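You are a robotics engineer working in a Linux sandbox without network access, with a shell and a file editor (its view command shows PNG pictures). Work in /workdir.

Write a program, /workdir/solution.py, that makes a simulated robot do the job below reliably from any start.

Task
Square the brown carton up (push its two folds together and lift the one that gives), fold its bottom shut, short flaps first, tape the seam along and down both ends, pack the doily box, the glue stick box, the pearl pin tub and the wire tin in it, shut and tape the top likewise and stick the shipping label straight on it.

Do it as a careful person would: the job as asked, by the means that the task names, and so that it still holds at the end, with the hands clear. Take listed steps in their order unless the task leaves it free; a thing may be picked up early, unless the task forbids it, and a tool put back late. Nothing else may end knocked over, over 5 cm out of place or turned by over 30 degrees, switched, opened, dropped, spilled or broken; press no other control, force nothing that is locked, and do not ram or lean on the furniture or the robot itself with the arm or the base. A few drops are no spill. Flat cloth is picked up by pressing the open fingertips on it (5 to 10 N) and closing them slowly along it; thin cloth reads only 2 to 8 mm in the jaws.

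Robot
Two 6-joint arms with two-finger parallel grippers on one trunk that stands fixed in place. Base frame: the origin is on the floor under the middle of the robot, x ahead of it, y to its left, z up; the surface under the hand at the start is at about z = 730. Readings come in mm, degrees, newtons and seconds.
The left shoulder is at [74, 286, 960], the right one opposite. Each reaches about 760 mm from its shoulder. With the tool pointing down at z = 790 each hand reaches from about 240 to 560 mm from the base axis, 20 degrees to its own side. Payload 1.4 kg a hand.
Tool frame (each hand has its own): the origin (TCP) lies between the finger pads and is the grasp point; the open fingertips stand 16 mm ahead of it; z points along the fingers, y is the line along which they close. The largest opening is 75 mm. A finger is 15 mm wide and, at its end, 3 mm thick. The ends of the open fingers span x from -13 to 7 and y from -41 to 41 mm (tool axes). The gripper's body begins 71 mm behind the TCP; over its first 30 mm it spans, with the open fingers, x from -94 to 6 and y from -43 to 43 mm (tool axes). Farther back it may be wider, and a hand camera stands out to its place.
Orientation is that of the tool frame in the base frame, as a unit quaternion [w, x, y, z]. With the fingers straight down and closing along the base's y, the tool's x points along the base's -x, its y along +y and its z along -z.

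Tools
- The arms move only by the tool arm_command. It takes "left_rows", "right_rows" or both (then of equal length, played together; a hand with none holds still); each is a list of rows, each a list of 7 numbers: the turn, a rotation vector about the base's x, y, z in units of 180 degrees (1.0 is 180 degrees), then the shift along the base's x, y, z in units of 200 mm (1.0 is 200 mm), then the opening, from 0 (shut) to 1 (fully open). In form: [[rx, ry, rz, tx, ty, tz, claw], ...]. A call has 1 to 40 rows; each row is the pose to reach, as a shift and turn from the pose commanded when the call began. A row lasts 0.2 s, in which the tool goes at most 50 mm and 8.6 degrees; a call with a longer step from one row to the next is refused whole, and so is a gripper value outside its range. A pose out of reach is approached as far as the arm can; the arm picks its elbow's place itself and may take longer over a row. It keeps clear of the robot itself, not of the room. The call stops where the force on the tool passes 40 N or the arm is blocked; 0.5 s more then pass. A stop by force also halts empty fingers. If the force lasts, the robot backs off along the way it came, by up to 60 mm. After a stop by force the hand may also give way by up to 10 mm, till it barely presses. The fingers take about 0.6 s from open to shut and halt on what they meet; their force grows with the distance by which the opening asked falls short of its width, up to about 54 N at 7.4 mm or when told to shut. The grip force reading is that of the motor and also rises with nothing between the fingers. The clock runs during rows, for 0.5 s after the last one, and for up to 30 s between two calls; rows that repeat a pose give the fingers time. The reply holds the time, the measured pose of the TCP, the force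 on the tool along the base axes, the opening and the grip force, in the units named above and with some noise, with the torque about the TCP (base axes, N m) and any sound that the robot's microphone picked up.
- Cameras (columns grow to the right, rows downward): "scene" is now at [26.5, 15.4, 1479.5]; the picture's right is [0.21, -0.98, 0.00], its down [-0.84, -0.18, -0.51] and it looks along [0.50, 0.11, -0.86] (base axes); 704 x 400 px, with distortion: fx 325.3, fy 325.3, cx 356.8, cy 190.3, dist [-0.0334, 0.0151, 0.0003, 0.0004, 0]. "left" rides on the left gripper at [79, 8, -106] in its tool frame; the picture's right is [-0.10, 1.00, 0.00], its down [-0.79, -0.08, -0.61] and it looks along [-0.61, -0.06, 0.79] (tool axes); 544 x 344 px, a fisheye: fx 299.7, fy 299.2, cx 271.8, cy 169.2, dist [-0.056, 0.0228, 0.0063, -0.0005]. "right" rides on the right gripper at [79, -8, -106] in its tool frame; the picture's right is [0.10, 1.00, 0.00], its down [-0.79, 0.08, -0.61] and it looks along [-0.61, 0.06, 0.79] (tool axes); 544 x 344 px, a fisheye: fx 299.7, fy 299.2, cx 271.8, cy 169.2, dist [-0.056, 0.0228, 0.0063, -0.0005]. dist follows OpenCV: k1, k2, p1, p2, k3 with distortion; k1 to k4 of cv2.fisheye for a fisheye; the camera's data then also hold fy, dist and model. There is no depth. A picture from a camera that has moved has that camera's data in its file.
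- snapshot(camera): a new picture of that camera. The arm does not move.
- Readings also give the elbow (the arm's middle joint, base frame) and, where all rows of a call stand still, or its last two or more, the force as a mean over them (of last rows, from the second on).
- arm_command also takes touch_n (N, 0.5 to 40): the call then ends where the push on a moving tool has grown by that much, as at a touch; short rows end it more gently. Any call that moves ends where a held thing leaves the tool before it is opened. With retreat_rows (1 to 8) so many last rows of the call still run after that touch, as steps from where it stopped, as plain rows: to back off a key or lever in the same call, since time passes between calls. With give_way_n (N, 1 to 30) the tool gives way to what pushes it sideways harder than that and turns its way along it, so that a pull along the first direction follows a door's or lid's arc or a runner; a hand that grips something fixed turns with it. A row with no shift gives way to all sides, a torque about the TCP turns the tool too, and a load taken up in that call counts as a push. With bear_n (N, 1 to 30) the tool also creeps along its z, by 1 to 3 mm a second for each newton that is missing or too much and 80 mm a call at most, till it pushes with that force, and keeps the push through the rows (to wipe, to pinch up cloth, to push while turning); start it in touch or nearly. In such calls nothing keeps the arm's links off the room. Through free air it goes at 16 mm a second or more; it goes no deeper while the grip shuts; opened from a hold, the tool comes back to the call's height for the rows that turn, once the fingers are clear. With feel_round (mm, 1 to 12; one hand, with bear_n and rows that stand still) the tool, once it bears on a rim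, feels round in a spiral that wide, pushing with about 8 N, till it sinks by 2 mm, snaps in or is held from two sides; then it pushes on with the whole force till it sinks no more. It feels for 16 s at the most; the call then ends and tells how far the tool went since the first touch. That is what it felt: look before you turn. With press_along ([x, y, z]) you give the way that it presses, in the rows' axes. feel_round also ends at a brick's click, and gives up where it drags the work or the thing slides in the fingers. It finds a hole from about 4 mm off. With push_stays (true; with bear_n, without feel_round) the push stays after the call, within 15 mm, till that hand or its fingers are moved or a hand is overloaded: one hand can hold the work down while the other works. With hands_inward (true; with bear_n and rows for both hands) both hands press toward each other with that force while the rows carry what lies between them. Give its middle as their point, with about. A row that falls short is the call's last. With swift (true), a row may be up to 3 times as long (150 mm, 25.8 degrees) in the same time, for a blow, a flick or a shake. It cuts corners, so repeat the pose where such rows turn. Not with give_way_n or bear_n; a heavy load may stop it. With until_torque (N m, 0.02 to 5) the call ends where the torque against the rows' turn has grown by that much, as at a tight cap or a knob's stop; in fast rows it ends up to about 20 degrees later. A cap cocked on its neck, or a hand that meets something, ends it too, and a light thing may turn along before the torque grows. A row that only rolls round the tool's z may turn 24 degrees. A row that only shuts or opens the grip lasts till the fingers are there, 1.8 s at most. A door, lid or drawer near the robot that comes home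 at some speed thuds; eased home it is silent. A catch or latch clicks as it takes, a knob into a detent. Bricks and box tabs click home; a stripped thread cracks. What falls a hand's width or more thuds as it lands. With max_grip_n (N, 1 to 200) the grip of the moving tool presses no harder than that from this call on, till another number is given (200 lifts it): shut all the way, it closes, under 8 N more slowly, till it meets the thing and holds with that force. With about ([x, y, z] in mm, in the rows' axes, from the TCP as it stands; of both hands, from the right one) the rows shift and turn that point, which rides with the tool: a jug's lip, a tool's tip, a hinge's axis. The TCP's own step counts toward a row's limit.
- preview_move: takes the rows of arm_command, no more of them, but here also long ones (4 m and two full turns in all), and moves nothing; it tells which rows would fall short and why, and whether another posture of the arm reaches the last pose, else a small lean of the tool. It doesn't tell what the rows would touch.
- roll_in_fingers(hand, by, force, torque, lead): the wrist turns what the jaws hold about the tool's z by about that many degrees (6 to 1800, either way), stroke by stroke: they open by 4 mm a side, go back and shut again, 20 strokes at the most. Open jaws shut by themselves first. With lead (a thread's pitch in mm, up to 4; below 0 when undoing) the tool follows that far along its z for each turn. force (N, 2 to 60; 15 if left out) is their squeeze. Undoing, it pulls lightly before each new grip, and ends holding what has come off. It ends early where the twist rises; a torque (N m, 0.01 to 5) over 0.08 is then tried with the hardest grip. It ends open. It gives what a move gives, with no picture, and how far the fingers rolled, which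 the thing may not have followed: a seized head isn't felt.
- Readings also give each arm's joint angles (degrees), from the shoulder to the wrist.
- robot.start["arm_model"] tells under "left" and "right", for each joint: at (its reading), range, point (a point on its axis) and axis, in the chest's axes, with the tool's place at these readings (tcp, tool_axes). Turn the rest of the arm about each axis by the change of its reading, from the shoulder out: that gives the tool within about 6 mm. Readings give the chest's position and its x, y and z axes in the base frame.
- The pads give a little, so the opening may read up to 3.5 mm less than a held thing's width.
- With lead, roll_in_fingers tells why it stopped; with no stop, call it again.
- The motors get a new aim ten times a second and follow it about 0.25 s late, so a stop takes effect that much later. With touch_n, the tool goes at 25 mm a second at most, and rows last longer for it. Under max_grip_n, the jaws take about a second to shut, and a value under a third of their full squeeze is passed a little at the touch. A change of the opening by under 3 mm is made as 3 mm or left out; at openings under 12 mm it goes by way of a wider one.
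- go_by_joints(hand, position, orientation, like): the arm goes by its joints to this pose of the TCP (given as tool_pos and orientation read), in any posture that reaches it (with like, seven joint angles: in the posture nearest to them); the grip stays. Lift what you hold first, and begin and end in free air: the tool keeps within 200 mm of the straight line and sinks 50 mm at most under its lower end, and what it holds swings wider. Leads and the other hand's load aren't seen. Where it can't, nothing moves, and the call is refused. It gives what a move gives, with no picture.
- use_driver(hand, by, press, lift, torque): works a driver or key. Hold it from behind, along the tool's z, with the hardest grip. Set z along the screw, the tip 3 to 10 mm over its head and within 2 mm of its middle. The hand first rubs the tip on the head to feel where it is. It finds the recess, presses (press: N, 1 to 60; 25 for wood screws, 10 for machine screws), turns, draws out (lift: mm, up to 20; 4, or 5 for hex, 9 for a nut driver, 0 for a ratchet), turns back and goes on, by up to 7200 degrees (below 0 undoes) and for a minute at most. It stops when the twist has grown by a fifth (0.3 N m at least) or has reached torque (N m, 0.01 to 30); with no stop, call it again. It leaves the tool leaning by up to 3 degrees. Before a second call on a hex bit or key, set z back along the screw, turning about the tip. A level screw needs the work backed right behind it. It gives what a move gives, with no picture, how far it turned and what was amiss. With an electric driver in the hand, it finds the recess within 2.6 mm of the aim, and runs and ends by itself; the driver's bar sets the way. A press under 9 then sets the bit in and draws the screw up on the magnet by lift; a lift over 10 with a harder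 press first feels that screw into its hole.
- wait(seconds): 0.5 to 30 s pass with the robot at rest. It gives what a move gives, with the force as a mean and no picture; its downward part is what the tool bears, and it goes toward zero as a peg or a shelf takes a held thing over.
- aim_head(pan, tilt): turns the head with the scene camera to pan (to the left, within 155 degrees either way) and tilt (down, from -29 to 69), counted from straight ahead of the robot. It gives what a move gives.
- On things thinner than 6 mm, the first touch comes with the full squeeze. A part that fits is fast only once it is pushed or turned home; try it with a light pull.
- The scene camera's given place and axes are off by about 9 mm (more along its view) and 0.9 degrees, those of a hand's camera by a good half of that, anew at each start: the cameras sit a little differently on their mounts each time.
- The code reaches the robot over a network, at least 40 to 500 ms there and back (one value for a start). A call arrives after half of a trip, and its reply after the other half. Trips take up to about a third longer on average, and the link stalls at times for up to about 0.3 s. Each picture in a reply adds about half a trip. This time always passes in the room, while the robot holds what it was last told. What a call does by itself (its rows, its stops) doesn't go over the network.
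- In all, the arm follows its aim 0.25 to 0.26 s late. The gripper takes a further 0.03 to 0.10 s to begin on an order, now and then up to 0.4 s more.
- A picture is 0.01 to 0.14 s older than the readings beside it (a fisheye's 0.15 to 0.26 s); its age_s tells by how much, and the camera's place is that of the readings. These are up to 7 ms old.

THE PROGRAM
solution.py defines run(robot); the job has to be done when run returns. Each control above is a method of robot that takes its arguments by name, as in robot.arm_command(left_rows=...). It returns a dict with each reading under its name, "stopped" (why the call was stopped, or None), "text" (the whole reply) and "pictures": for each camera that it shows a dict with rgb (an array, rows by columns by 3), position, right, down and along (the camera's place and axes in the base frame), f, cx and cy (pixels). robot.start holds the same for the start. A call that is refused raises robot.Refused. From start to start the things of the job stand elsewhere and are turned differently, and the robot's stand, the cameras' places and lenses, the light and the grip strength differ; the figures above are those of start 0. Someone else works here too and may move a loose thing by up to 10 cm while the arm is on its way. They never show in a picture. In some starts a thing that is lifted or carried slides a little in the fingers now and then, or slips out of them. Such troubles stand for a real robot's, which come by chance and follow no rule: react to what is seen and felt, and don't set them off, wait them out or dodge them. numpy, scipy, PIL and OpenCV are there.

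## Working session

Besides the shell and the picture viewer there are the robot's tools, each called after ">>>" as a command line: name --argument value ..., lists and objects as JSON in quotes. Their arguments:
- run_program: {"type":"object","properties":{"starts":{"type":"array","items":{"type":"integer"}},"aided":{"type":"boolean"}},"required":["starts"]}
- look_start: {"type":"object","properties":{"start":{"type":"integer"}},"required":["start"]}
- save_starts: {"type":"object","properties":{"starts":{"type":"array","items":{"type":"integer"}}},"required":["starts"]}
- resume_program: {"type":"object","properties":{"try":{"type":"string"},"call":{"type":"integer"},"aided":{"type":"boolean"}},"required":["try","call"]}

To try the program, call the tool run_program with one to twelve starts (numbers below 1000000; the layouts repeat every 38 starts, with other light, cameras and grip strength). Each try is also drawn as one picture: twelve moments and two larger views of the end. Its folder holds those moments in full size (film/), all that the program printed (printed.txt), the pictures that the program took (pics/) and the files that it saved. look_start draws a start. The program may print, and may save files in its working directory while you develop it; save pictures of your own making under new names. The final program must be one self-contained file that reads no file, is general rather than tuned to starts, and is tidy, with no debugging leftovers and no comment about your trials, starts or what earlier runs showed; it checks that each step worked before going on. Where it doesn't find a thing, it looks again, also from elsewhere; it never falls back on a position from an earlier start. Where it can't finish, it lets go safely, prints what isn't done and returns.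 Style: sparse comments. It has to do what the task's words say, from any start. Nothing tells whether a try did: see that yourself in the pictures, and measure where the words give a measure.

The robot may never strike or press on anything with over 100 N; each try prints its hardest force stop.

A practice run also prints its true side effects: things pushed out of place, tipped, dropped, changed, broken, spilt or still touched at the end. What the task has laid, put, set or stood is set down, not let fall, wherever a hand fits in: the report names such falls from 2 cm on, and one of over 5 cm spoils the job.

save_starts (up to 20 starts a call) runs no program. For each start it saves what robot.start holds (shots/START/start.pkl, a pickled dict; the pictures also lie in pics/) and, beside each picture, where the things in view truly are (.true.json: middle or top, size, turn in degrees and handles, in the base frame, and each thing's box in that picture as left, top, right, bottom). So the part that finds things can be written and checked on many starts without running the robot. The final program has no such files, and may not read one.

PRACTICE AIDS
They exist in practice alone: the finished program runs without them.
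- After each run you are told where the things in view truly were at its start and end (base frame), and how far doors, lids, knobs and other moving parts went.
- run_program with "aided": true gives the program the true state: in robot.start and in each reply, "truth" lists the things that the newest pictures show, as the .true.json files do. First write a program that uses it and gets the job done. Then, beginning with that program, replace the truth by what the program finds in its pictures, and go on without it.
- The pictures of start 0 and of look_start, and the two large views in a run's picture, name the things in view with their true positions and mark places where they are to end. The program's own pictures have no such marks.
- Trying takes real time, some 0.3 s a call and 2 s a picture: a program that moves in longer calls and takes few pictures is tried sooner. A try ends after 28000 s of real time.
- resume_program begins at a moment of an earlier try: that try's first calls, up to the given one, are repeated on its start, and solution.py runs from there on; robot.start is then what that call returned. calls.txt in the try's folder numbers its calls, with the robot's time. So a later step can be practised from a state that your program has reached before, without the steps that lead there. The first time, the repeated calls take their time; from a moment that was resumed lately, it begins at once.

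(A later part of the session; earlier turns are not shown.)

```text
!! #442 Upset the tape gun has moved confirm:137<take_gun:82
!! #455 Upset the hand met something over the gun's handle take_gun:87<park:168
@522 taped [1.0, 1.0, 1.0] 0.3s
  ~ label 0.0 1.0098107109879964
== done call 576 t1227 c[471, -6, 777] y-51 t90 bbf=90 btf=90 fbf=90 ftf=90 lbf=90 ltf=90 lw=87 rbf=90 rtf=90 | doily -18,-5,23 y6 t0 | glue -7,54,18 y7 t0 | pearl -0,1,56 y58 t0 | wire -53,-7,52 y8 t0 | shipping -6,-22,95 y-89 t0

start 7011: the program ran to its end; ended at 1097 s after 588 calls; force stops 0; side effects: none; picture: runs/150_start7011/film.png
truly, at the start (base frame, mm): brown carton middle [333.0, -49.0, 732.0], turned -96.0 degrees; doily box middle [438.0, 147.0, 746.0], turned 127.0 degrees; brown carton inside top [294.0, -45.0, 803.0], turned -96.0 degrees; glue stick box middle [331.0, 259.0, 741.0], turned 36.0 degrees; pearl pin tub middle [561.0, -150.0, 747.0], turned -84.0 degrees; wire tin middle [648.0, -288.0, 743.0], turned -111.0 degrees; shipping label middle [457.0, 318.0, 805.0], turned -87.0 degrees; doily ruffle middle [214.0, 574.0, 769.0], turned 31.0 degrees; ribbon bow middle [320.0, 595.0, 762.0], turned 101.0 degrees; doily ruffle middle [132.0, 558.0, 769.0], turned -16.0 degrees; doily ruffle middle [198.0, 659.0, 769.0], turned -110.0 degrees; doily ruffle middle [280.0, 675.0, 769.0], turned -63.0 degrees; pick board middle [206.0, 617.0, 743.0], turned -79.0 degrees; doily ruffle middle [115.0, 643.0, 769.0], turned -157.0 degrees; teal tape gun middle [439.0, -407.0, 759.0], turned 23.0 degrees; label feeder middle [483.0, 319.0, 767.0], turned -87.0 degrees
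truly, at the end (base frame, mm): brown carton middle [476.0, -11.0, 777.0], turned -52.0 degrees; shipping label middle [400.0, -62.0, 825.0], turned -140.0 degrees; doily ruffle middle [214.0, 574.0, 769.0], turned 31.0 degrees; ribbon bow middle [320.0, 595.0, 762.0], turned 101.0 degrees; doily ruffle middle [132.0, 558.0, 769.0], turned -16.0 degrees; teal tape gun middle [437.0, -408.0, 759.0], turned 22.0 degrees; label feeder middle [483.0, 319.0, 767.0], turned -87.0 degrees; pick board middle [206.0, 617.0, 743.0], turned -79.0 degrees; doily ruffle middle [198.0, 659.0, 769.0], turned -110.0 degrees; doily ruffle middle [280.0, 675.0, 769.0], turned -63.0 degrees; brown carton back wall middle [366.0, -104.0, 777.0], turned to 92.7 degrees (shut 90.0, open 0.0); brown carton back top flap middle [394.0, -82.0, 823.0], turned to 90.1 degrees (shut 90.0, open 0.0); brown carton right top flap middle [460.0, -111.0, 819.0], turned to 89.9 degrees (shut 90.0, open 0.0); brown carton right wall middle [483.0, -138.0, 777.0], turned to 87.3 degrees (shut 90.0, open 0.0); brown carton left wall middle [359.0, 23.0, 777.0], turned to 87.3 degrees (shut 90.0, open 0.0)
truly, parts that move: brown carton right wall turns from 90 (shut) to 0 (open) degrees: 2 at the start, 2 to 91.4 on the way, 87.3 at the end; brown carton left wall turns from 90 (shut) to 0 (open) degrees: 2 at the start, 2 to 135 on the way, 87.3 at the end; brown carton left bottom flap turns from 90 (shut) to 0 (open) degrees: 0 at the start, -5.3 to 98.8 on the way, 89.7 at the end; brown carton left top flap turns from 90 (shut) to 0 (open) degrees: 0 at the start, -5.8 to 96.9 on the way, 89.8 at the end; brown carton front bottom flap turns from 90 (shut) to 0 (open) degrees: 0 at the start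, -0.2 to 90.5 on the way, 90 at the end; brown carton front top flap turns from 90 (shut) to 0 (open) degrees: 0 at the start, -1.4 to 90.4 on the way, 90.2 at the end; brown carton back wall turns from 90 (shut) to 0 (open) degrees: 178 at the start, 45 to 178 on the way, 92.7 at the end; brown carton back bottom flap turns from 90 (shut) to 0 (open) degrees: 0 at the start, -1.3 to 90.4 on the way, 90 at the end
@320 taped [1.0, 1.0, 1.0] 0.3s
@536 taped [1.0, 1.0, 1.0] 0.3s
  ~ label 2.2906100749969482 1.0349145891043399
== done call 588 t1097 c[476, -11, 777] y-52 t90 bbf=90 btf=90 fbf=90 ftf=90 lbf=90 ltf=90 lw=87 rbf=90 rtf=90 | doily -21,-5,23 y6 t0 | glue -11,55,18 y10 t0 | pearl -2,-1,56 y-20 t0 | wire -55,-6,52 y-16 t0 | shipping -10,-20,95 y-88 t0
```

```bash
cd /workdir; ls; wc -l dev/*.py; cat solution.py
```

```text
build.py
dev
dev_bak_100
dev_bak_106
dev_bak_125
dev_bak_126
dev_bak_133
dev_bak_137
dev_bak_146
fallback_125.py
fallback_141.py
final.py
full.py
old
pics
runs
shots
solution.py
start0
tmp
   477 dev/core.py
    11 dev/crops.py
   274 dev/dbg.py
   214 dev/eyes.py
    12 dev/glare.py
    16 dev/hm.py
   355 dev/job.py
    30 dev/lights.py
   303 dev/main.py
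     9 dev/mask.py
    23 dev/montage.py
    24 dev/overlay.py
   300 dev/pack.py
    83 dev/room.py
    13 dev/see.py
   235 dev/shapes.py
     2 dev/sub.py
    15 dev/t_kin.py
     6 dev/t_views.py
   221 dev/tape.py
    31 dev/truecam.py
   138 dev/vision.py
    18 dev/walls.py
  2810 total
import sys; sys.path.insert(0,'/workdir/dev')
from dbg import *
def run(robot): debug_run(robot,brief=True)
```

```bash
cd /workdir/dev; cat tape.py
```

```text
from job import *

# In the gun's frame, whose origin is its middle at the handle's height.
ROLLER, ROLL, GUN_CENTRE = vec(140.5, -49.5, 0), vec(36.5, 10, 0), vec(20, -5, 0)
TAPING_GRIP = vec(-50, -17, 2), down(180, -20)
FLIPPING_GRIP, FLIPPED_GRIP = (vec(-105, 17, 1), down(0, 40)), (vec(-105, -17, 1), down(180, -25))
FLIPPING = vec(420, -430, 1040)
HANDLE, GUN_WEIGHT = 29.0, 4.3


def gun_grip(gun, grip):
    """The right hand's pose on the gun, which lies at this place."""
    T = turn(Z, gun[1])
    return gun[0] + Z * HANDLE + T @ grip[0], T @ grip[1]


def seam_share(view, c, yaw, level):
    """How much of the seam shows tape."""
    right, _, area = view.inside('tape', c + block(0, 0, 190, 20, level + 2, level + 2) @ turn(Z, yaw).T)
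    return right / area


def leg_share(view, c, yaw, level, side):
    """How much of the lane down an end wall has a stronger colour than the card beside it."""
    def warmth(*across):
        pts = [[(side * (LENGTH / 2 + BOARD), y, level - depth) for y in across] for depth in range(8, 34, 3)]
        px = view.cam.project(c + np.array(pts) @ turn(Z, yaw).T)
        return np.median(map_coordinates(view.cam.warmth, px.T[::-1], order=1), 0)

    return np.mean(warmth(*range(-12, 13, 3)) > 1.12 * np.median(warmth(*range(-60, -39, 3))))


class Taper(Dragger):
    hold = None  # the tool's pose in the gun's frame while the gun is in the hand
    cut = None  # the level of the seam whose tape was cut off last

    def gun_fits(self, gun, grip, blocks, lie=GUN, heights=(0, 70)):
        p, R = gun_grip(gun, grip)
        return self.fits('right', [(p + Z * up, R) for up in heights], 55, np.vstack([blocks, prisms(lie, *gun)[1:]]))

    def gun_grips(self, gun, lie, blocks):
        """The grips by which the gun can be lifted from this place, the best first."""
        if footprint(prisms(lie, *gun))[:, 0].min() < 168:
            return []
        across = -17 if lie == GUN else 17
        grips = [(self.gun_fits(gun, (vec(x, across, 1), down(way, pitch)), blocks, lie), abs(x) / 2 + abs(pitch - usual) / 3,
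                  vec(x, across, 1), down(way, pitch))
                 for x, (way, usual), pitch in product((-60, -80, -100), ((0, 25), (180, -20)), (-20, -5, 10, 25, 40, 55))]
        return [g[2:] for g in sorted(grips, key=lambda g: g[1] - g[0]) if g[0] >= 0]

    def parking(self, near, grips):
        """A place near this one where the gun can be laid down with one of these grips and taken for taping; and that grip."""
        eyes = self.eyes
        fixed = eyes.blocks(GUN, CARTON, FLAT, *SIZE)
        avoid = np.vstack([turning_zone(), fixed])
        items = [footprint(prisms(name, *eyes.places[name])) for name in SIZE if name in eyes.places]
        inside = room_in(eyes.extent)
        spots = []
        for way, x, y in product((64, 72, 56), range(300, 661, 20), range(-600, -219, 20)):
            roll = vec(x, y, TABLE)
            park = roll - turn(Z, way) @ ROLL, way
            body = prisms(GUN, *park)
            if inside[cells(roll)] > 48 and gaps(footprint(body), avoid).min() > 14:
                spots.append((np.linalg.norm(roll - near[0] - turn(Z, near[1]) @ ROLL) + abs(way - 64) * 2
                              + 70 * sum(gaps(p, body).min() < 18 for p in items), park))
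        parks = [park for _, park in sorted(spots, key=lambda s: s[0])
                 if min(self.rig.kin['right'].margin(p + Z * up, R) for p, R in [gun_grip(park, TAPING_GRIP)] for up in (0, 80, 150)) > 7]
        lie = eyes.lies[GUN]
        if lie != GUN:
            parks = [park for park in parks
                     if self.gun_fits(park, FLIPPING_GRIP, fixed, lie) > 6 and self.gun_fits(park, FLIPPED_GRIP, fixed) > 6]
        for grip, park in product(grips, parks):
            if self.gun_fits(park, grip, fixed, lie, (0, 80, 150)) > 3:
                return park, grip
        raise Stuck('there is no room to turn the tape gun round')

    def take_gun(self, grip):
        rig, eyes = self.rig, self.eyes
        p, R = gun_grip(eyes.places[GUN], grip)
        high = 150 if gaps(np.linspace(rig.aim['right'][0], p + Z * 150, 9), eyes.blocks(GUN)).min() > 90 else 240
        rig.follow({'right': [(*rig.eased('right', p + Z * high, R, 6), 70), (p + Z * 55, R)]}, step=45, spin=8)
        c, yaw = gun = eyes.confirm('right', GUN)
        p, R = gun_grip(gun, grip)
        if not rig.feel('right', [(p + rig.lag('right') * [1, 1, 0], R, 55)], 15, 8):
            rig.settle('right', p, step=4, touch_n=15)
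        if rig.pose('right')[0][2] > p[2] + 8:
            raise Upset("the hand met something over the gun's handle")
        rig.grip('right', 0)
        if not 12 < rig.opening('right') < 30:
            raise Upset("the gun's handle isn't in the fingers")
        p, R = rig.pose('right')
        T = turn(Z, bearing(R[:, 1]) - bearing(grip[1][:, 1]))
        at = T.T @ (p - c - Z * HANDLE)
        self.hold_gun((vec(at[0], grip[0][1], at[2]), T.T @ R))
        rig.move('right', p + Z * 70, R, step=15, carrying=True)

    def hold_gun(self, grip):
        self.hold = grip
        self.rig.kin['right'].load = (GUN_WEIGHT, grip[1].T @ (GUN_CENTRE - grip[0])) if grip else (0.0, 0 * Z)

    def carry_gun(self, gun):
        """Brings the gun over a place, high enough for what stands on the way."""
        rig = self.rig
        start, goal = rig.aim['right'], gun_grip(gun, self.hold)
        body = (footprint(prisms(self.eyes.lies[GUN], Z * TABLE, 0), 40) - Z * (TABLE + HANDLE) - self.hold[0]) @ self.hold[1]
        for up in (70, 130, 190, 250):
            ends = [(p * [1, 1, 0] + Z * (goal[0][2] + up), R) for p, R in (start, goal)]
            way = [rig.kin['right'].between(*ends, t) for t in np.linspace(0, 1, 12)]
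            if min(gaps(p + body @ R.T, self.eyes.blocks(GUN)).min() for p, R in way) > 12:
                break
        rig.follow({'right': [rig.eased('right', *end, 3) for end in ends]}, carrying=True)

    def flip_gun(self, yaw):
        """Lets the upturned gun swing down between the loosened fingers, and brings it up on their other side."""
        rig = self.rig
        out = bearing(FLIPPING - rig.kin['right'].base)
        rig.follow({'right': [(rig.aim['right'][0] + Z * 70, down(yaw - 15, 35)), (FLIPPING, down(out, 25))]}, carrying=True)
        for force in (36, 24, 15, 9):
            rig.grip('right', 0, force)
            rig.wait(0.8)
        rig.move('right', FLIPPING, down(out, 73), spin=4)
        rig.wait(1)
        rig.grip('right', 0)
        if rig.opening('right') < 12:
            raise Upset('the gun has slipped out')
        self.hold_gun((self.hold[0] * [1, -1, 1], FLIPPED_GRIP[1]))
        self.eyes.lies[GUN] = GUN
        swing = ((0, 55, -10), (0.15, 40, -35), (0.3, 28, -60), (0.5, 15, -95), (0.7, 0, -130), (1, -25, -170))
        rig.follow({'right': [(FLIPPING + Z * up, down(out + (yaw - 180 - out) * t, pitch)) for t, pitch, up in swing]},
                   spin=5, carrying=True)

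    def lay_gun(self, gun):
        rig = self.rig
        p, R = gun_grip(gun, self.hold)
        rig.follow({'right': [(p + Z * 70, R), (p + Z * 46, R), (p + Z * 22, R)]}, step=22, carrying=True)
        rig.feel('right', [(p + rig.lag('right') * [1, 1, 0], R)], 15, 8)
        self.hold_gun(None)
        self.eyes.places[GUN] = gun
        rig.move('right', *rig.pose('right'))
        rig.grip('right', 55)
        rig.rise('right', 90, step=20)

    def tape(self, c, yaw, level, flaps):
        """Runs the gun up the right wall, along the seam and down the left wall, while the left hand holds the carton."""
        rig = self.rig
        u, v = axes(yaw)
        top = c + Z * (level + BOARD / 2)
        end = LENGTH / 2 + BOARD + 13
        low, offset = -55 if level == TALL else -45, 0.0

        def gun(along, up, tilt, force=0 * Z):
            x = -tilted(Z, -u, tilt)
            G = np.column_stack([x, cross(-v, x), -v])
            at = top + u * (along + np.interp(along, (-end, end), (0.4, 1)) * offset) + Z * up
            return self.press('right', at + G @ (self.hold[0] - ROLLER), G @ self.hold[1], force, at)

        def roller():
            p, R = rig.pose('right')
            return turn(Z, -yaw) @ (p + R @ self.hold[1].T @ (ROLLER - self.hold[0]) - top)

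        def across(up, force=0 * Z, slant=0, aside=0):
            R, tip = turn(u, -slant) @ down(yaw, 42), top - u * 65 + v * aside + Z * up
            return *self.press('left', tip - R[:, 2] * 16 - R[:, 0] * 7, R, force, tip), 56 + slant

        def beside(up, force=0 * Z):
            R, tip = down(yaw, 44, -35), top - u * 55 + v * 58 + Z * up
            return *self.press('left', tip - R[:, 2] * 16, R, force, tip), 0

        def draw(holder, *way):
            rig.follow({'right': [gun(*w) for w in way],
                        'left': [holder(rest, -Z * 14 - 0.8 * u * np.dot(w[3], u)) for w in way]}, step=7, carrying=True)

        rig.shift('right', Z * 70, carrying=True)
        rig.follow({'left': [across(130)]}, step=40)
        self.eyes.expect(lambda *at: upright(*at, level, flaps), c, yaw, 90)
        # The far finger sweeps in from the side, so that it catches its flap however far that has sprung back.
        rig.follow({'left': [across(up, slant=15, aside=aside) for up, aside in ((90, 22), (58, 22), (58, 0))]}, step=20)
        rig.follow({'left': [across(up, -Z * f, slant) for up, f, slant in ((35, 2, 6), (15, 10, 0), (9, 14, 0))]}, step=8)
        rest, rig.heard = 9 + self.bear('left', 20), ''
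        rig.follow({'right': [gun(end + 70, 60, -5), gun(end + 35, low, -10)]}, carrying=True)
        draw(across, (end + 12, low, -10, 0 * Z), (end, low, -10, -u * 6))
        offset = np.clip(roller()[0] + 5 - end, -14, 8)  # the wall tells where the roller truly is
        trace('wall', roller(), rig.force('right') @ u)
        draw(across, (end, -15, -10, -u * 6), (end, -5, -8, -u * 2), (end - 2, 8, -3, 0 * Z), (end - 10, 18, 3, 0 * Z))
        for inward in (30, 46):
            draw(across, (end - inward + 8, 18, 6, 0 * Z), (end - inward, 18, 8, 0 * Z), (end - inward - 2, 13, 10, -Z * 6))
            trace('top', roller(), rig.force('right'))
            if roller()[2] > 3:
                break
        draw(across, (15, 13, 10, -Z * 6))
        if 'rip' not in rig.heard:
            raise Upset("the tape doesn't unwind")
        p, R = across(50)[:2]
        rig.follow({'left': [across(0), across(25), (p - u * 30 + v * 30, R), beside(45)]}, step=14)
        rig.follow({'left': [beside(12), beside(7, -Z * 14)]}, step=8)
        rest = 7 + self.bear('left', 16)
        draw(beside, (-50, 13, 22, -Z * 6), (-85, 13, 32, -Z * 6))
        low += (sunk := np.clip(roller()[2] - 11, -8, 8))
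        draw(beside, (-96, 13, 36, -Z * 5), (-106, 13, 41, -Z * 4), (-end - 3, 12, 46, 0 * Z), (-end - 12, -2, 51, 0 * Z),
             (-end - 8, sunk - 21, 55, 0 * Z))
        draw(beside, (-end, sunk - 21, 55, u * 5))
        draw(beside, (-end, low, 55, u * 5))
        trace('left wall', roller(), rig.force('right') @ u, sunk)
        # Tilting the gun back brings its blade onto the tape.
        for tilt in (48, 42, 36, 30):
            draw(beside, (-end, low, tilt, u * 4))
        draw(beside, (-end - 25, low, 30, 0 * Z))
        self.cut = level
        rig.follow({'left': [beside(0), beside(40), rig.eased('left', beside(70)[0] + v * 70 - u * 20, beside(70)[1])]})
        self.home('left')
        rig.follow({'right': [gun(-end - 25, 40, 20), gun(0, 70, 10), gun(200, 70, 0)]}, carrying=True)

    def taped(self, c, yaw, level):
        """The shares of the seam and of the lanes down the left and the right wall that show tape."""
        shares = [seam_share(self.eyes.look(), c, yaw, level)]
        for h, along, across, way in (('left', -188, 0, 0), ('right', 170, -40, 140)):
            p = c + turn(Z, yaw) @ vec(along, across, level + 35)
            self.rig.follow({h: [(*self.rig.eased(h, p + Z * up, down(yaw + way, 15)), 75) for up in (60, 0)]}, step=45, spin=8)
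            shares.append(leg_share(self.eyes.view(h), c, yaw, level, SIDE[h]))
            self.home(h)
        return shares
```

```bash
cd /workdir/dev; cat main.py; cat lg.sh
```

```text
from pack import *


class Job(Folder, Taper, Packer, Labeller):
    def __init__(self, rig):
        super().__init__(rig, Eyes(rig))
        self.carton = None  # its place and skew when last seen
        self.gun_home = self.gun_park = None
        self.gathered = set()

    def attempt(self, step, *args, times=7):
        """Runs a step again, from a fresh look, as often as it is upset."""
        for _ in range(times):
            try:
                return step(*args)
            except Upset as upset:
                reason = str(upset)
                self.withdraw()
        raise Stuck(reason)

    def withdraw(self):
        """Puts down what is held, frees the fingers and brings both hands home."""
        rig = self.rig
        for _ in range(3):
            try:
                rig.wait(1.5)
                if self.held and rig.opening(HAND_FOR[self.held[0]]) > SIZE[self.held[0]][1] - 8:
                    h, (c, way) = HAND_FOR[self.held[0]], self.eyes.places[self.held[0]]
                    p, R = self.holding(c, way)
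                    rig.follow({h: [rig.eased(h, p + Z * max(25, rig.aim[h][0][2] - p[2]), R), (p + Z * 25, R)]})
                    self.set_down(c, way, 25)
                self.held = None
                if self.hold and rig.opening('right') > 10:
                    rig.rise('right', 80)
                    self.park_gun()
                self.hold_gun(None)
                rig.follow({h: [(*rig.pose(h), min(75, rig.opening(h) + 12))] * 2 for h in HANDS}, max_grip_n=200)
                rig.follow({h: [rig.eased(h, p + (Z * 30 - R[:, 2] * 25) * share, R, 6) if p[2] < 990 else (p, R) for share in (0.3, 1)]
                            for h in HANDS for p, R in [rig.aim[h]]}, step=12)
                return self.home()
            except Upset:
                continue

    def fitted(self, shape, view, loose=()):
        """A shape of the carton fitted to the picture, near its last place or else wherever there is card."""
        eyes = self.eyes
        found = eyes.carton(shape, [self.carton], loose, view)
        if found[4] < 0.6:
            c, yaw, skew = self.carton
            middle = corners(shape(*self.carton, *[loose][:len(loose) > 0])).mean(0)
            blobs = [at for at, _ in view.blobs('card', middle[2] - TABLE, 1500) if eyes.on_table(at)]
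            for at in blobs:
                guesses = [(c + (at - middle) * [1, 1, 0], yaw + more, skew) for more in (-30, 0, 30)]
                guesses += [(c, yaw, other) for other in (2, 30, 80) if shape is lying]
                found = max(found, eyes.carton(shape, guesses, loose, view), key=lambda fit: fit[4])
        return found

    def see(self, shape, loose=()):
        """Looks whether the carton has this shape, and keeps its place if so."""
        found = self.fitted(shape, self.eyes.look(), loose)
        if found[4] < (0.3 if self.snagged or self.half_shut else 0.45):
            return None
        self.carton = found[:3]
        return found

    def standing(self, level, flaps, goal=None):
        """Where the upright carton is; it is brought to the goal first if it stands far from that."""
        for _ in range(3):
            found = self.see(lambda c, yaw, skew, flaps: upright(c, yaw, skew, level, flaps), flaps)
            if not found:
                raise Upset("the carton doesn't stand as it should")
            c, yaw, skew = self.carton
            self.eyes.places[CARTON] = c, yaw
            if goal is None or (apart((c, yaw), (goal, YAW)) < (vec(15, 6) if goal is FINISH else vec(26, 9))).all():
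                return found
            self.slide(c, yaw, goal, level - 40, lambda: self.eyes.expect(lambda *at: upright(*at, level, flaps), c, yaw, skew))
            self.carton = goal, YAW, skew
            self.home()
        raise Upset("the carton can't be brought to its place")

    def at_packing(self, name):
        """The prisms that will stand about when this item is packed."""
        gone = list(BED)[:list(BED).index(name) + 1]
        gun = prisms(GUN, *self.gun_park or self.gun_home)
        return np.vstack([self.eyes.blocks(*gone, GUN, FLAT, CARTON), gun, prisms(CARTON, PACKING, YAW)])

    def make_way(self, zone, gather=False):
        """Moves the items out of the zone; with gather, also those that couldn't be taken from straight above."""
        eyes = self.eyes
        items = [name for name in SIZE if name in eyes.places]
        eyes.survey(items)
        for last in (False, True):
            for name in sorted(items, key=lambda name: eyes.places[name][0][0]):
                inside = gaps(footprint(prisms(name, *eyes.places[name])), zone).min() < 10
                if inside or gather and name not in self.gathered and not self.grasps(name, *eyes.places[name], UPRIGHT, self.at_packing(name)):
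                    if self.relocate(name, zone, self.at_packing(name)):
                        self.gathered.add(name)
                    elif inside and last:
                        raise (Upset if self.draw_out(name) else Stuck)(f"the {name} can't be moved out of the way")

    def get_ready(self):
        eyes = self.eyes
        self.home()
        eyes.survey([FLAT])
        eyes.calibrate()
        eyes.survey([FLAT, GUN, LABEL, POSTER, *SIZE])
        self.gun_home = eyes.places[GUN]
        self.carton = *eyes.places[FLAT], 2.0

    def squaring_place(self):
        """Near the usual one, with room for the hands beside what must stay where it is."""
        fixed = footprint(self.eyes.blocks(FLAT, *SIZE))
        spots = [(SQUARING[0] + vec(x, y, 0), SQUARING[1] + more) for x in (0, -12, 12) for y in range(0, 121, 10) for more in (0, -6, 6)]
        return max(spots, key=lambda at: 4 * min(gaps(fixed, squaring_zone(*at, 58)).min(), 14) - np.dot(apart(at, SQUARING), (0.3, 1)))

    def square(self):
        eyes = self.eyes
        for _ in range(5):
            if not self.see(lying):
                raise Stuck("the carton doesn't lie as it should")
            c, yaw, skew = self.carton
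            eyes.places[FLAT] = c, yaw
            if skew > 55:
                return
            goal = self.squaring_place()
            way = [prisms(FLAT, c + (goal[0] - c) * t, yaw + (goal[1] - yaw) * t) for t in (0.25, 0.5, 0.75)]
            self.make_way(np.vstack([*way, squaring_zone(*goal, 35), turning_zone()]))
            if (apart((c, yaw), goal) < vec(16, 6)).all():
                self.square_up(c, yaw)
                self.carton = c, yaw, 80.0
            else:
                self.slide_flat(c, yaw, *goal)
                self.carton = *goal, 2.0
            self.home()
        raise Stuck("the carton can't be squared up")

    def stand(self):
        self.eyes.places.pop(FLAT, None)
        if self.see(lying):
            c, yaw, skew = self.carton
            self.stand_up(c, yaw, TALL, BENCH, lambda: self.eyes.expect(lying, c, yaw, skew))
            self.home()
        self.carton = BENCH, YAW, 85.0
        self.standing(TALL, OPEN)

    def shut_flaps(self, level, goal):
        self.shut(*self.standing(level, OPEN, goal)[:3], level)
        self.home()
        self.carton = *self.carton[:2], 90.0
        self.standing(level, SPRUNG)

    def park(self):
        """Gets the gun to lie, out of the carton's way, so that it can be taken with the grip for taping."""
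        eyes = self.eyes
        for _ in range(6):
            gun, lie = eyes.find(GUN), eyes.lies[GUN]
            fixed = eyes.blocks(GUN, *SIZE)
            if self.gun_park and (apart(gun, self.gun_park) < vec(18, 6)).all():
                if lie == GUN:
                    return
                self.take_gun(FLIPPING_GRIP)
                self.flip_gun(gun[1])
                self.lay_gun(self.gun_park)
            elif grips := self.gun_grips(gun, lie, fixed):
                self.gun_park, grip = self.parking(self.gun_park or gun, grips)
                hands = under([gun_grip(gun, grip), gun_grip(self.gun_park, TAPING_GRIP)], 35)
                self.make_way(np.vstack([prisms(GUN, *self.gun_park), prisms(lie, *self.gun_park), hands, turning_zone()]), gather=True)
                self.take_gun(grip)
                self.carry_gun(self.gun_park)
                self.lay_gun(self.gun_park)
            elif plan := self.drag_plan(GUN, vec(*prisms(lie, *gun)[1, :2], TABLE + 57), lambda *at: self.gun_grips(at, lie, fixed), fixed):
                way = [prisms(lie, gun[0] + plan[-1] * t, gun[1]) for t in np.linspace(0.2, 1, 5)]
                self.make_way(np.vstack([*way, turning_zone()]))
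                self.drag(GUN, *plan)
            else:
                break
            self.home()
        raise Stuck("the tape gun can't be got at")

    def park_gun(self):
        p, R = gun_grip(self.gun_park, self.hold)
        self.rig.move('right', *self.rig.eased('right', p + Z * 200, R, 6), carrying=True)
        self.lay_gun(self.gun_park)

    def tape_seam(self, level, goal):
        self.standing(level, SHUT if self.cut == level else SPRUNG)
        self.park()
        if self.cut != level:
            c, yaw, _, flaps, _ = self.standing(level, SPRUNG, goal)
            self.take_gun(TAPING_GRIP)
            self.tape(c, yaw, level, flaps)
            self.park_gun()
            self.home()
        if min(self.taped(*self.standing(level, SHUT)[:2], level)) < 0.75:
            self.cut = None
            raise Upset("the tape doesn't run along the whole seam and down both ends")

    def turn_over(self):
        eyes = self.eyes

        def on_end(*at):
            return upright(*at, TALL, SHUT)

        for _ in range(10):
            view = eyes.look()
            (c, yaw, skew, _, agreement), shape = max(((self.fitted(shape, view), shape) for shape in (on_end, tipped)),
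                                                      key=lambda fit: fit[0][4])
            if agreement < 0.45:
                raise Stuck("the carton doesn't stand as it should")
            self.carton = c, yaw, skew
            if shape is on_end and seam_share(view, c, yaw, TALL) < 0.5:
                return
            check = partial(eyes.expect, shape, c, yaw, skew)
            due, height = (BENCH, 105) if shape is on_end else (HALFWAY, 73)
            if (apart((c, yaw), (due, YAW)) > vec(26, 9)).any():
                self.slide(c, yaw, due, height, check)
            elif shape is on_end:
                self.tip(c, yaw, check)
                due = HALFWAY
            else:
                self.stand_up(c, yaw, LOW, PACKING, check)
                due = PACKING
            self.carton = due, YAW, 90.0
            self.home()
        raise Stuck("the carton can't be turned over")

    def pack(self, name):
        eyes = self.eyes
        for _ in range(6):
            c, yaw, skew = self.standing(LOW, OPEN, PACKING)[:3]
            beside = eyes.note(eyes.look(), name) and gaps(eyes.places[name][0], prisms(CARTON, c, yaw)) > 12
            if not beside and self.packed(name, c, yaw):
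                if self.stowed == name or not self.retrieve(name, c, yaw):
                    return eyes.places.pop(name)
            elif ways := self.grasps(name, *(eyes.places[name] if beside else eyes.find(name)), UPRIGHT, eyes.blocks(name)):
                self.take(name, *ways[0])
            elif self.relocate(name, prisms(CARTON, c, yaw), eyes.blocks(name)) or self.draw_out(name):
                continue
            else:
                break
            self.stow(c, yaw, partial(eyes.expect, lambda *at: upright(*at, LOW, OPEN), c, yaw, skew))
            if self.packed(name, c, yaw):
                return eyes.places.pop(name)
        raise Stuck(f"the {name} can't be brought into the carton")

    def return_gun(self):
        eyes = self.eyes
        self.park()
        blocks = eyes.blocks(GUN)
        for grip in self.gun_grips(eyes.places[GUN], GUN, blocks):
            if self.gun_fits(self.gun_home, grip, blocks) >= 0:
                self.take_gun(grip)
                self.carry_gun(self.gun_home)
                self.lay_gun(self.gun_home)
                self.home()
                if (apart(eyes.find(GUN), self.gun_home) > vec(25, 12)).any():
                    raise Upset("the tape gun isn't back at its place")
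                return

    def label(self):
        eyes = self.eyes
        for _ in range(4):
            turned, share = paper_on(eyes.look(), *self.standing(LOW, SHUT)[:2])
            trace('label', turned, share)
            if share > 0.3:
                if share < 0.85 or abs(turned) > 8:
                    raise Stuck("the label doesn't lie straight on the carton")
                return
            self.standing(LOW, SHUT, FINISH)
            eyes.find(LABEL)
            hold = self.take_label()
            self.see(lambda *at: upright(*at, LOW, SHUT))
            self.lay_label(self.carton[0], self.carton[1] - 2, hold)
            self.home()
        raise Stuck("the label can't be brought onto the carton")

    def steps(self):
        return [('finding the things', self.get_ready),
                ('squaring the carton up', self.square),
                ('standing the carton up', self.stand),
                ('folding the bottom shut', self.shut_flaps, TALL, BENCH),
                ('getting the tape gun ready', self.park),
                ('taping the bottom', self.tape_seam, TALL, BENCH),
                ('turning the carton over', self.turn_over),
                *((f'packing the {name}', self.pack, name) for name in BED),
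                ('folding the top shut', self.shut_flaps, LOW, FINISH),
                ('taping the top', self.tape_seam, LOW, FINISH),
                ('sticking the label on', self.label),
                ('putting the tape gun back', self.return_gun)]


def run(robot):
    job = Job(Rig(robot))
    steps = job.steps()
    for k, (_, *step) in enumerate(steps):
        try:
            job.attempt(*step)
        except Exception as reason:
            with suppress(Exception):
                job.withdraw()
            print(f'Stopped: {reason}. Not done:', ', '.join(step[0] for step in steps[k:]))
            return
    print('The carton is packed, taped and labelled.')
#!/bin/bash
# lg.sh RUN_START from to [pattern] : log lines between call numbers
d=$(ls -d /workdir/runs/${1/_/_start}); awk -v a=$2 -v b=$3 '{ if (match($0,/[#@][0-9]+/)) n=substr($0,RSTART+1,RLENGTH-1)+0; if (n>=a && n<=b) print }' $d/log.txt | grep -E "${4:-.}" | cut -c1-${W:-200}
```

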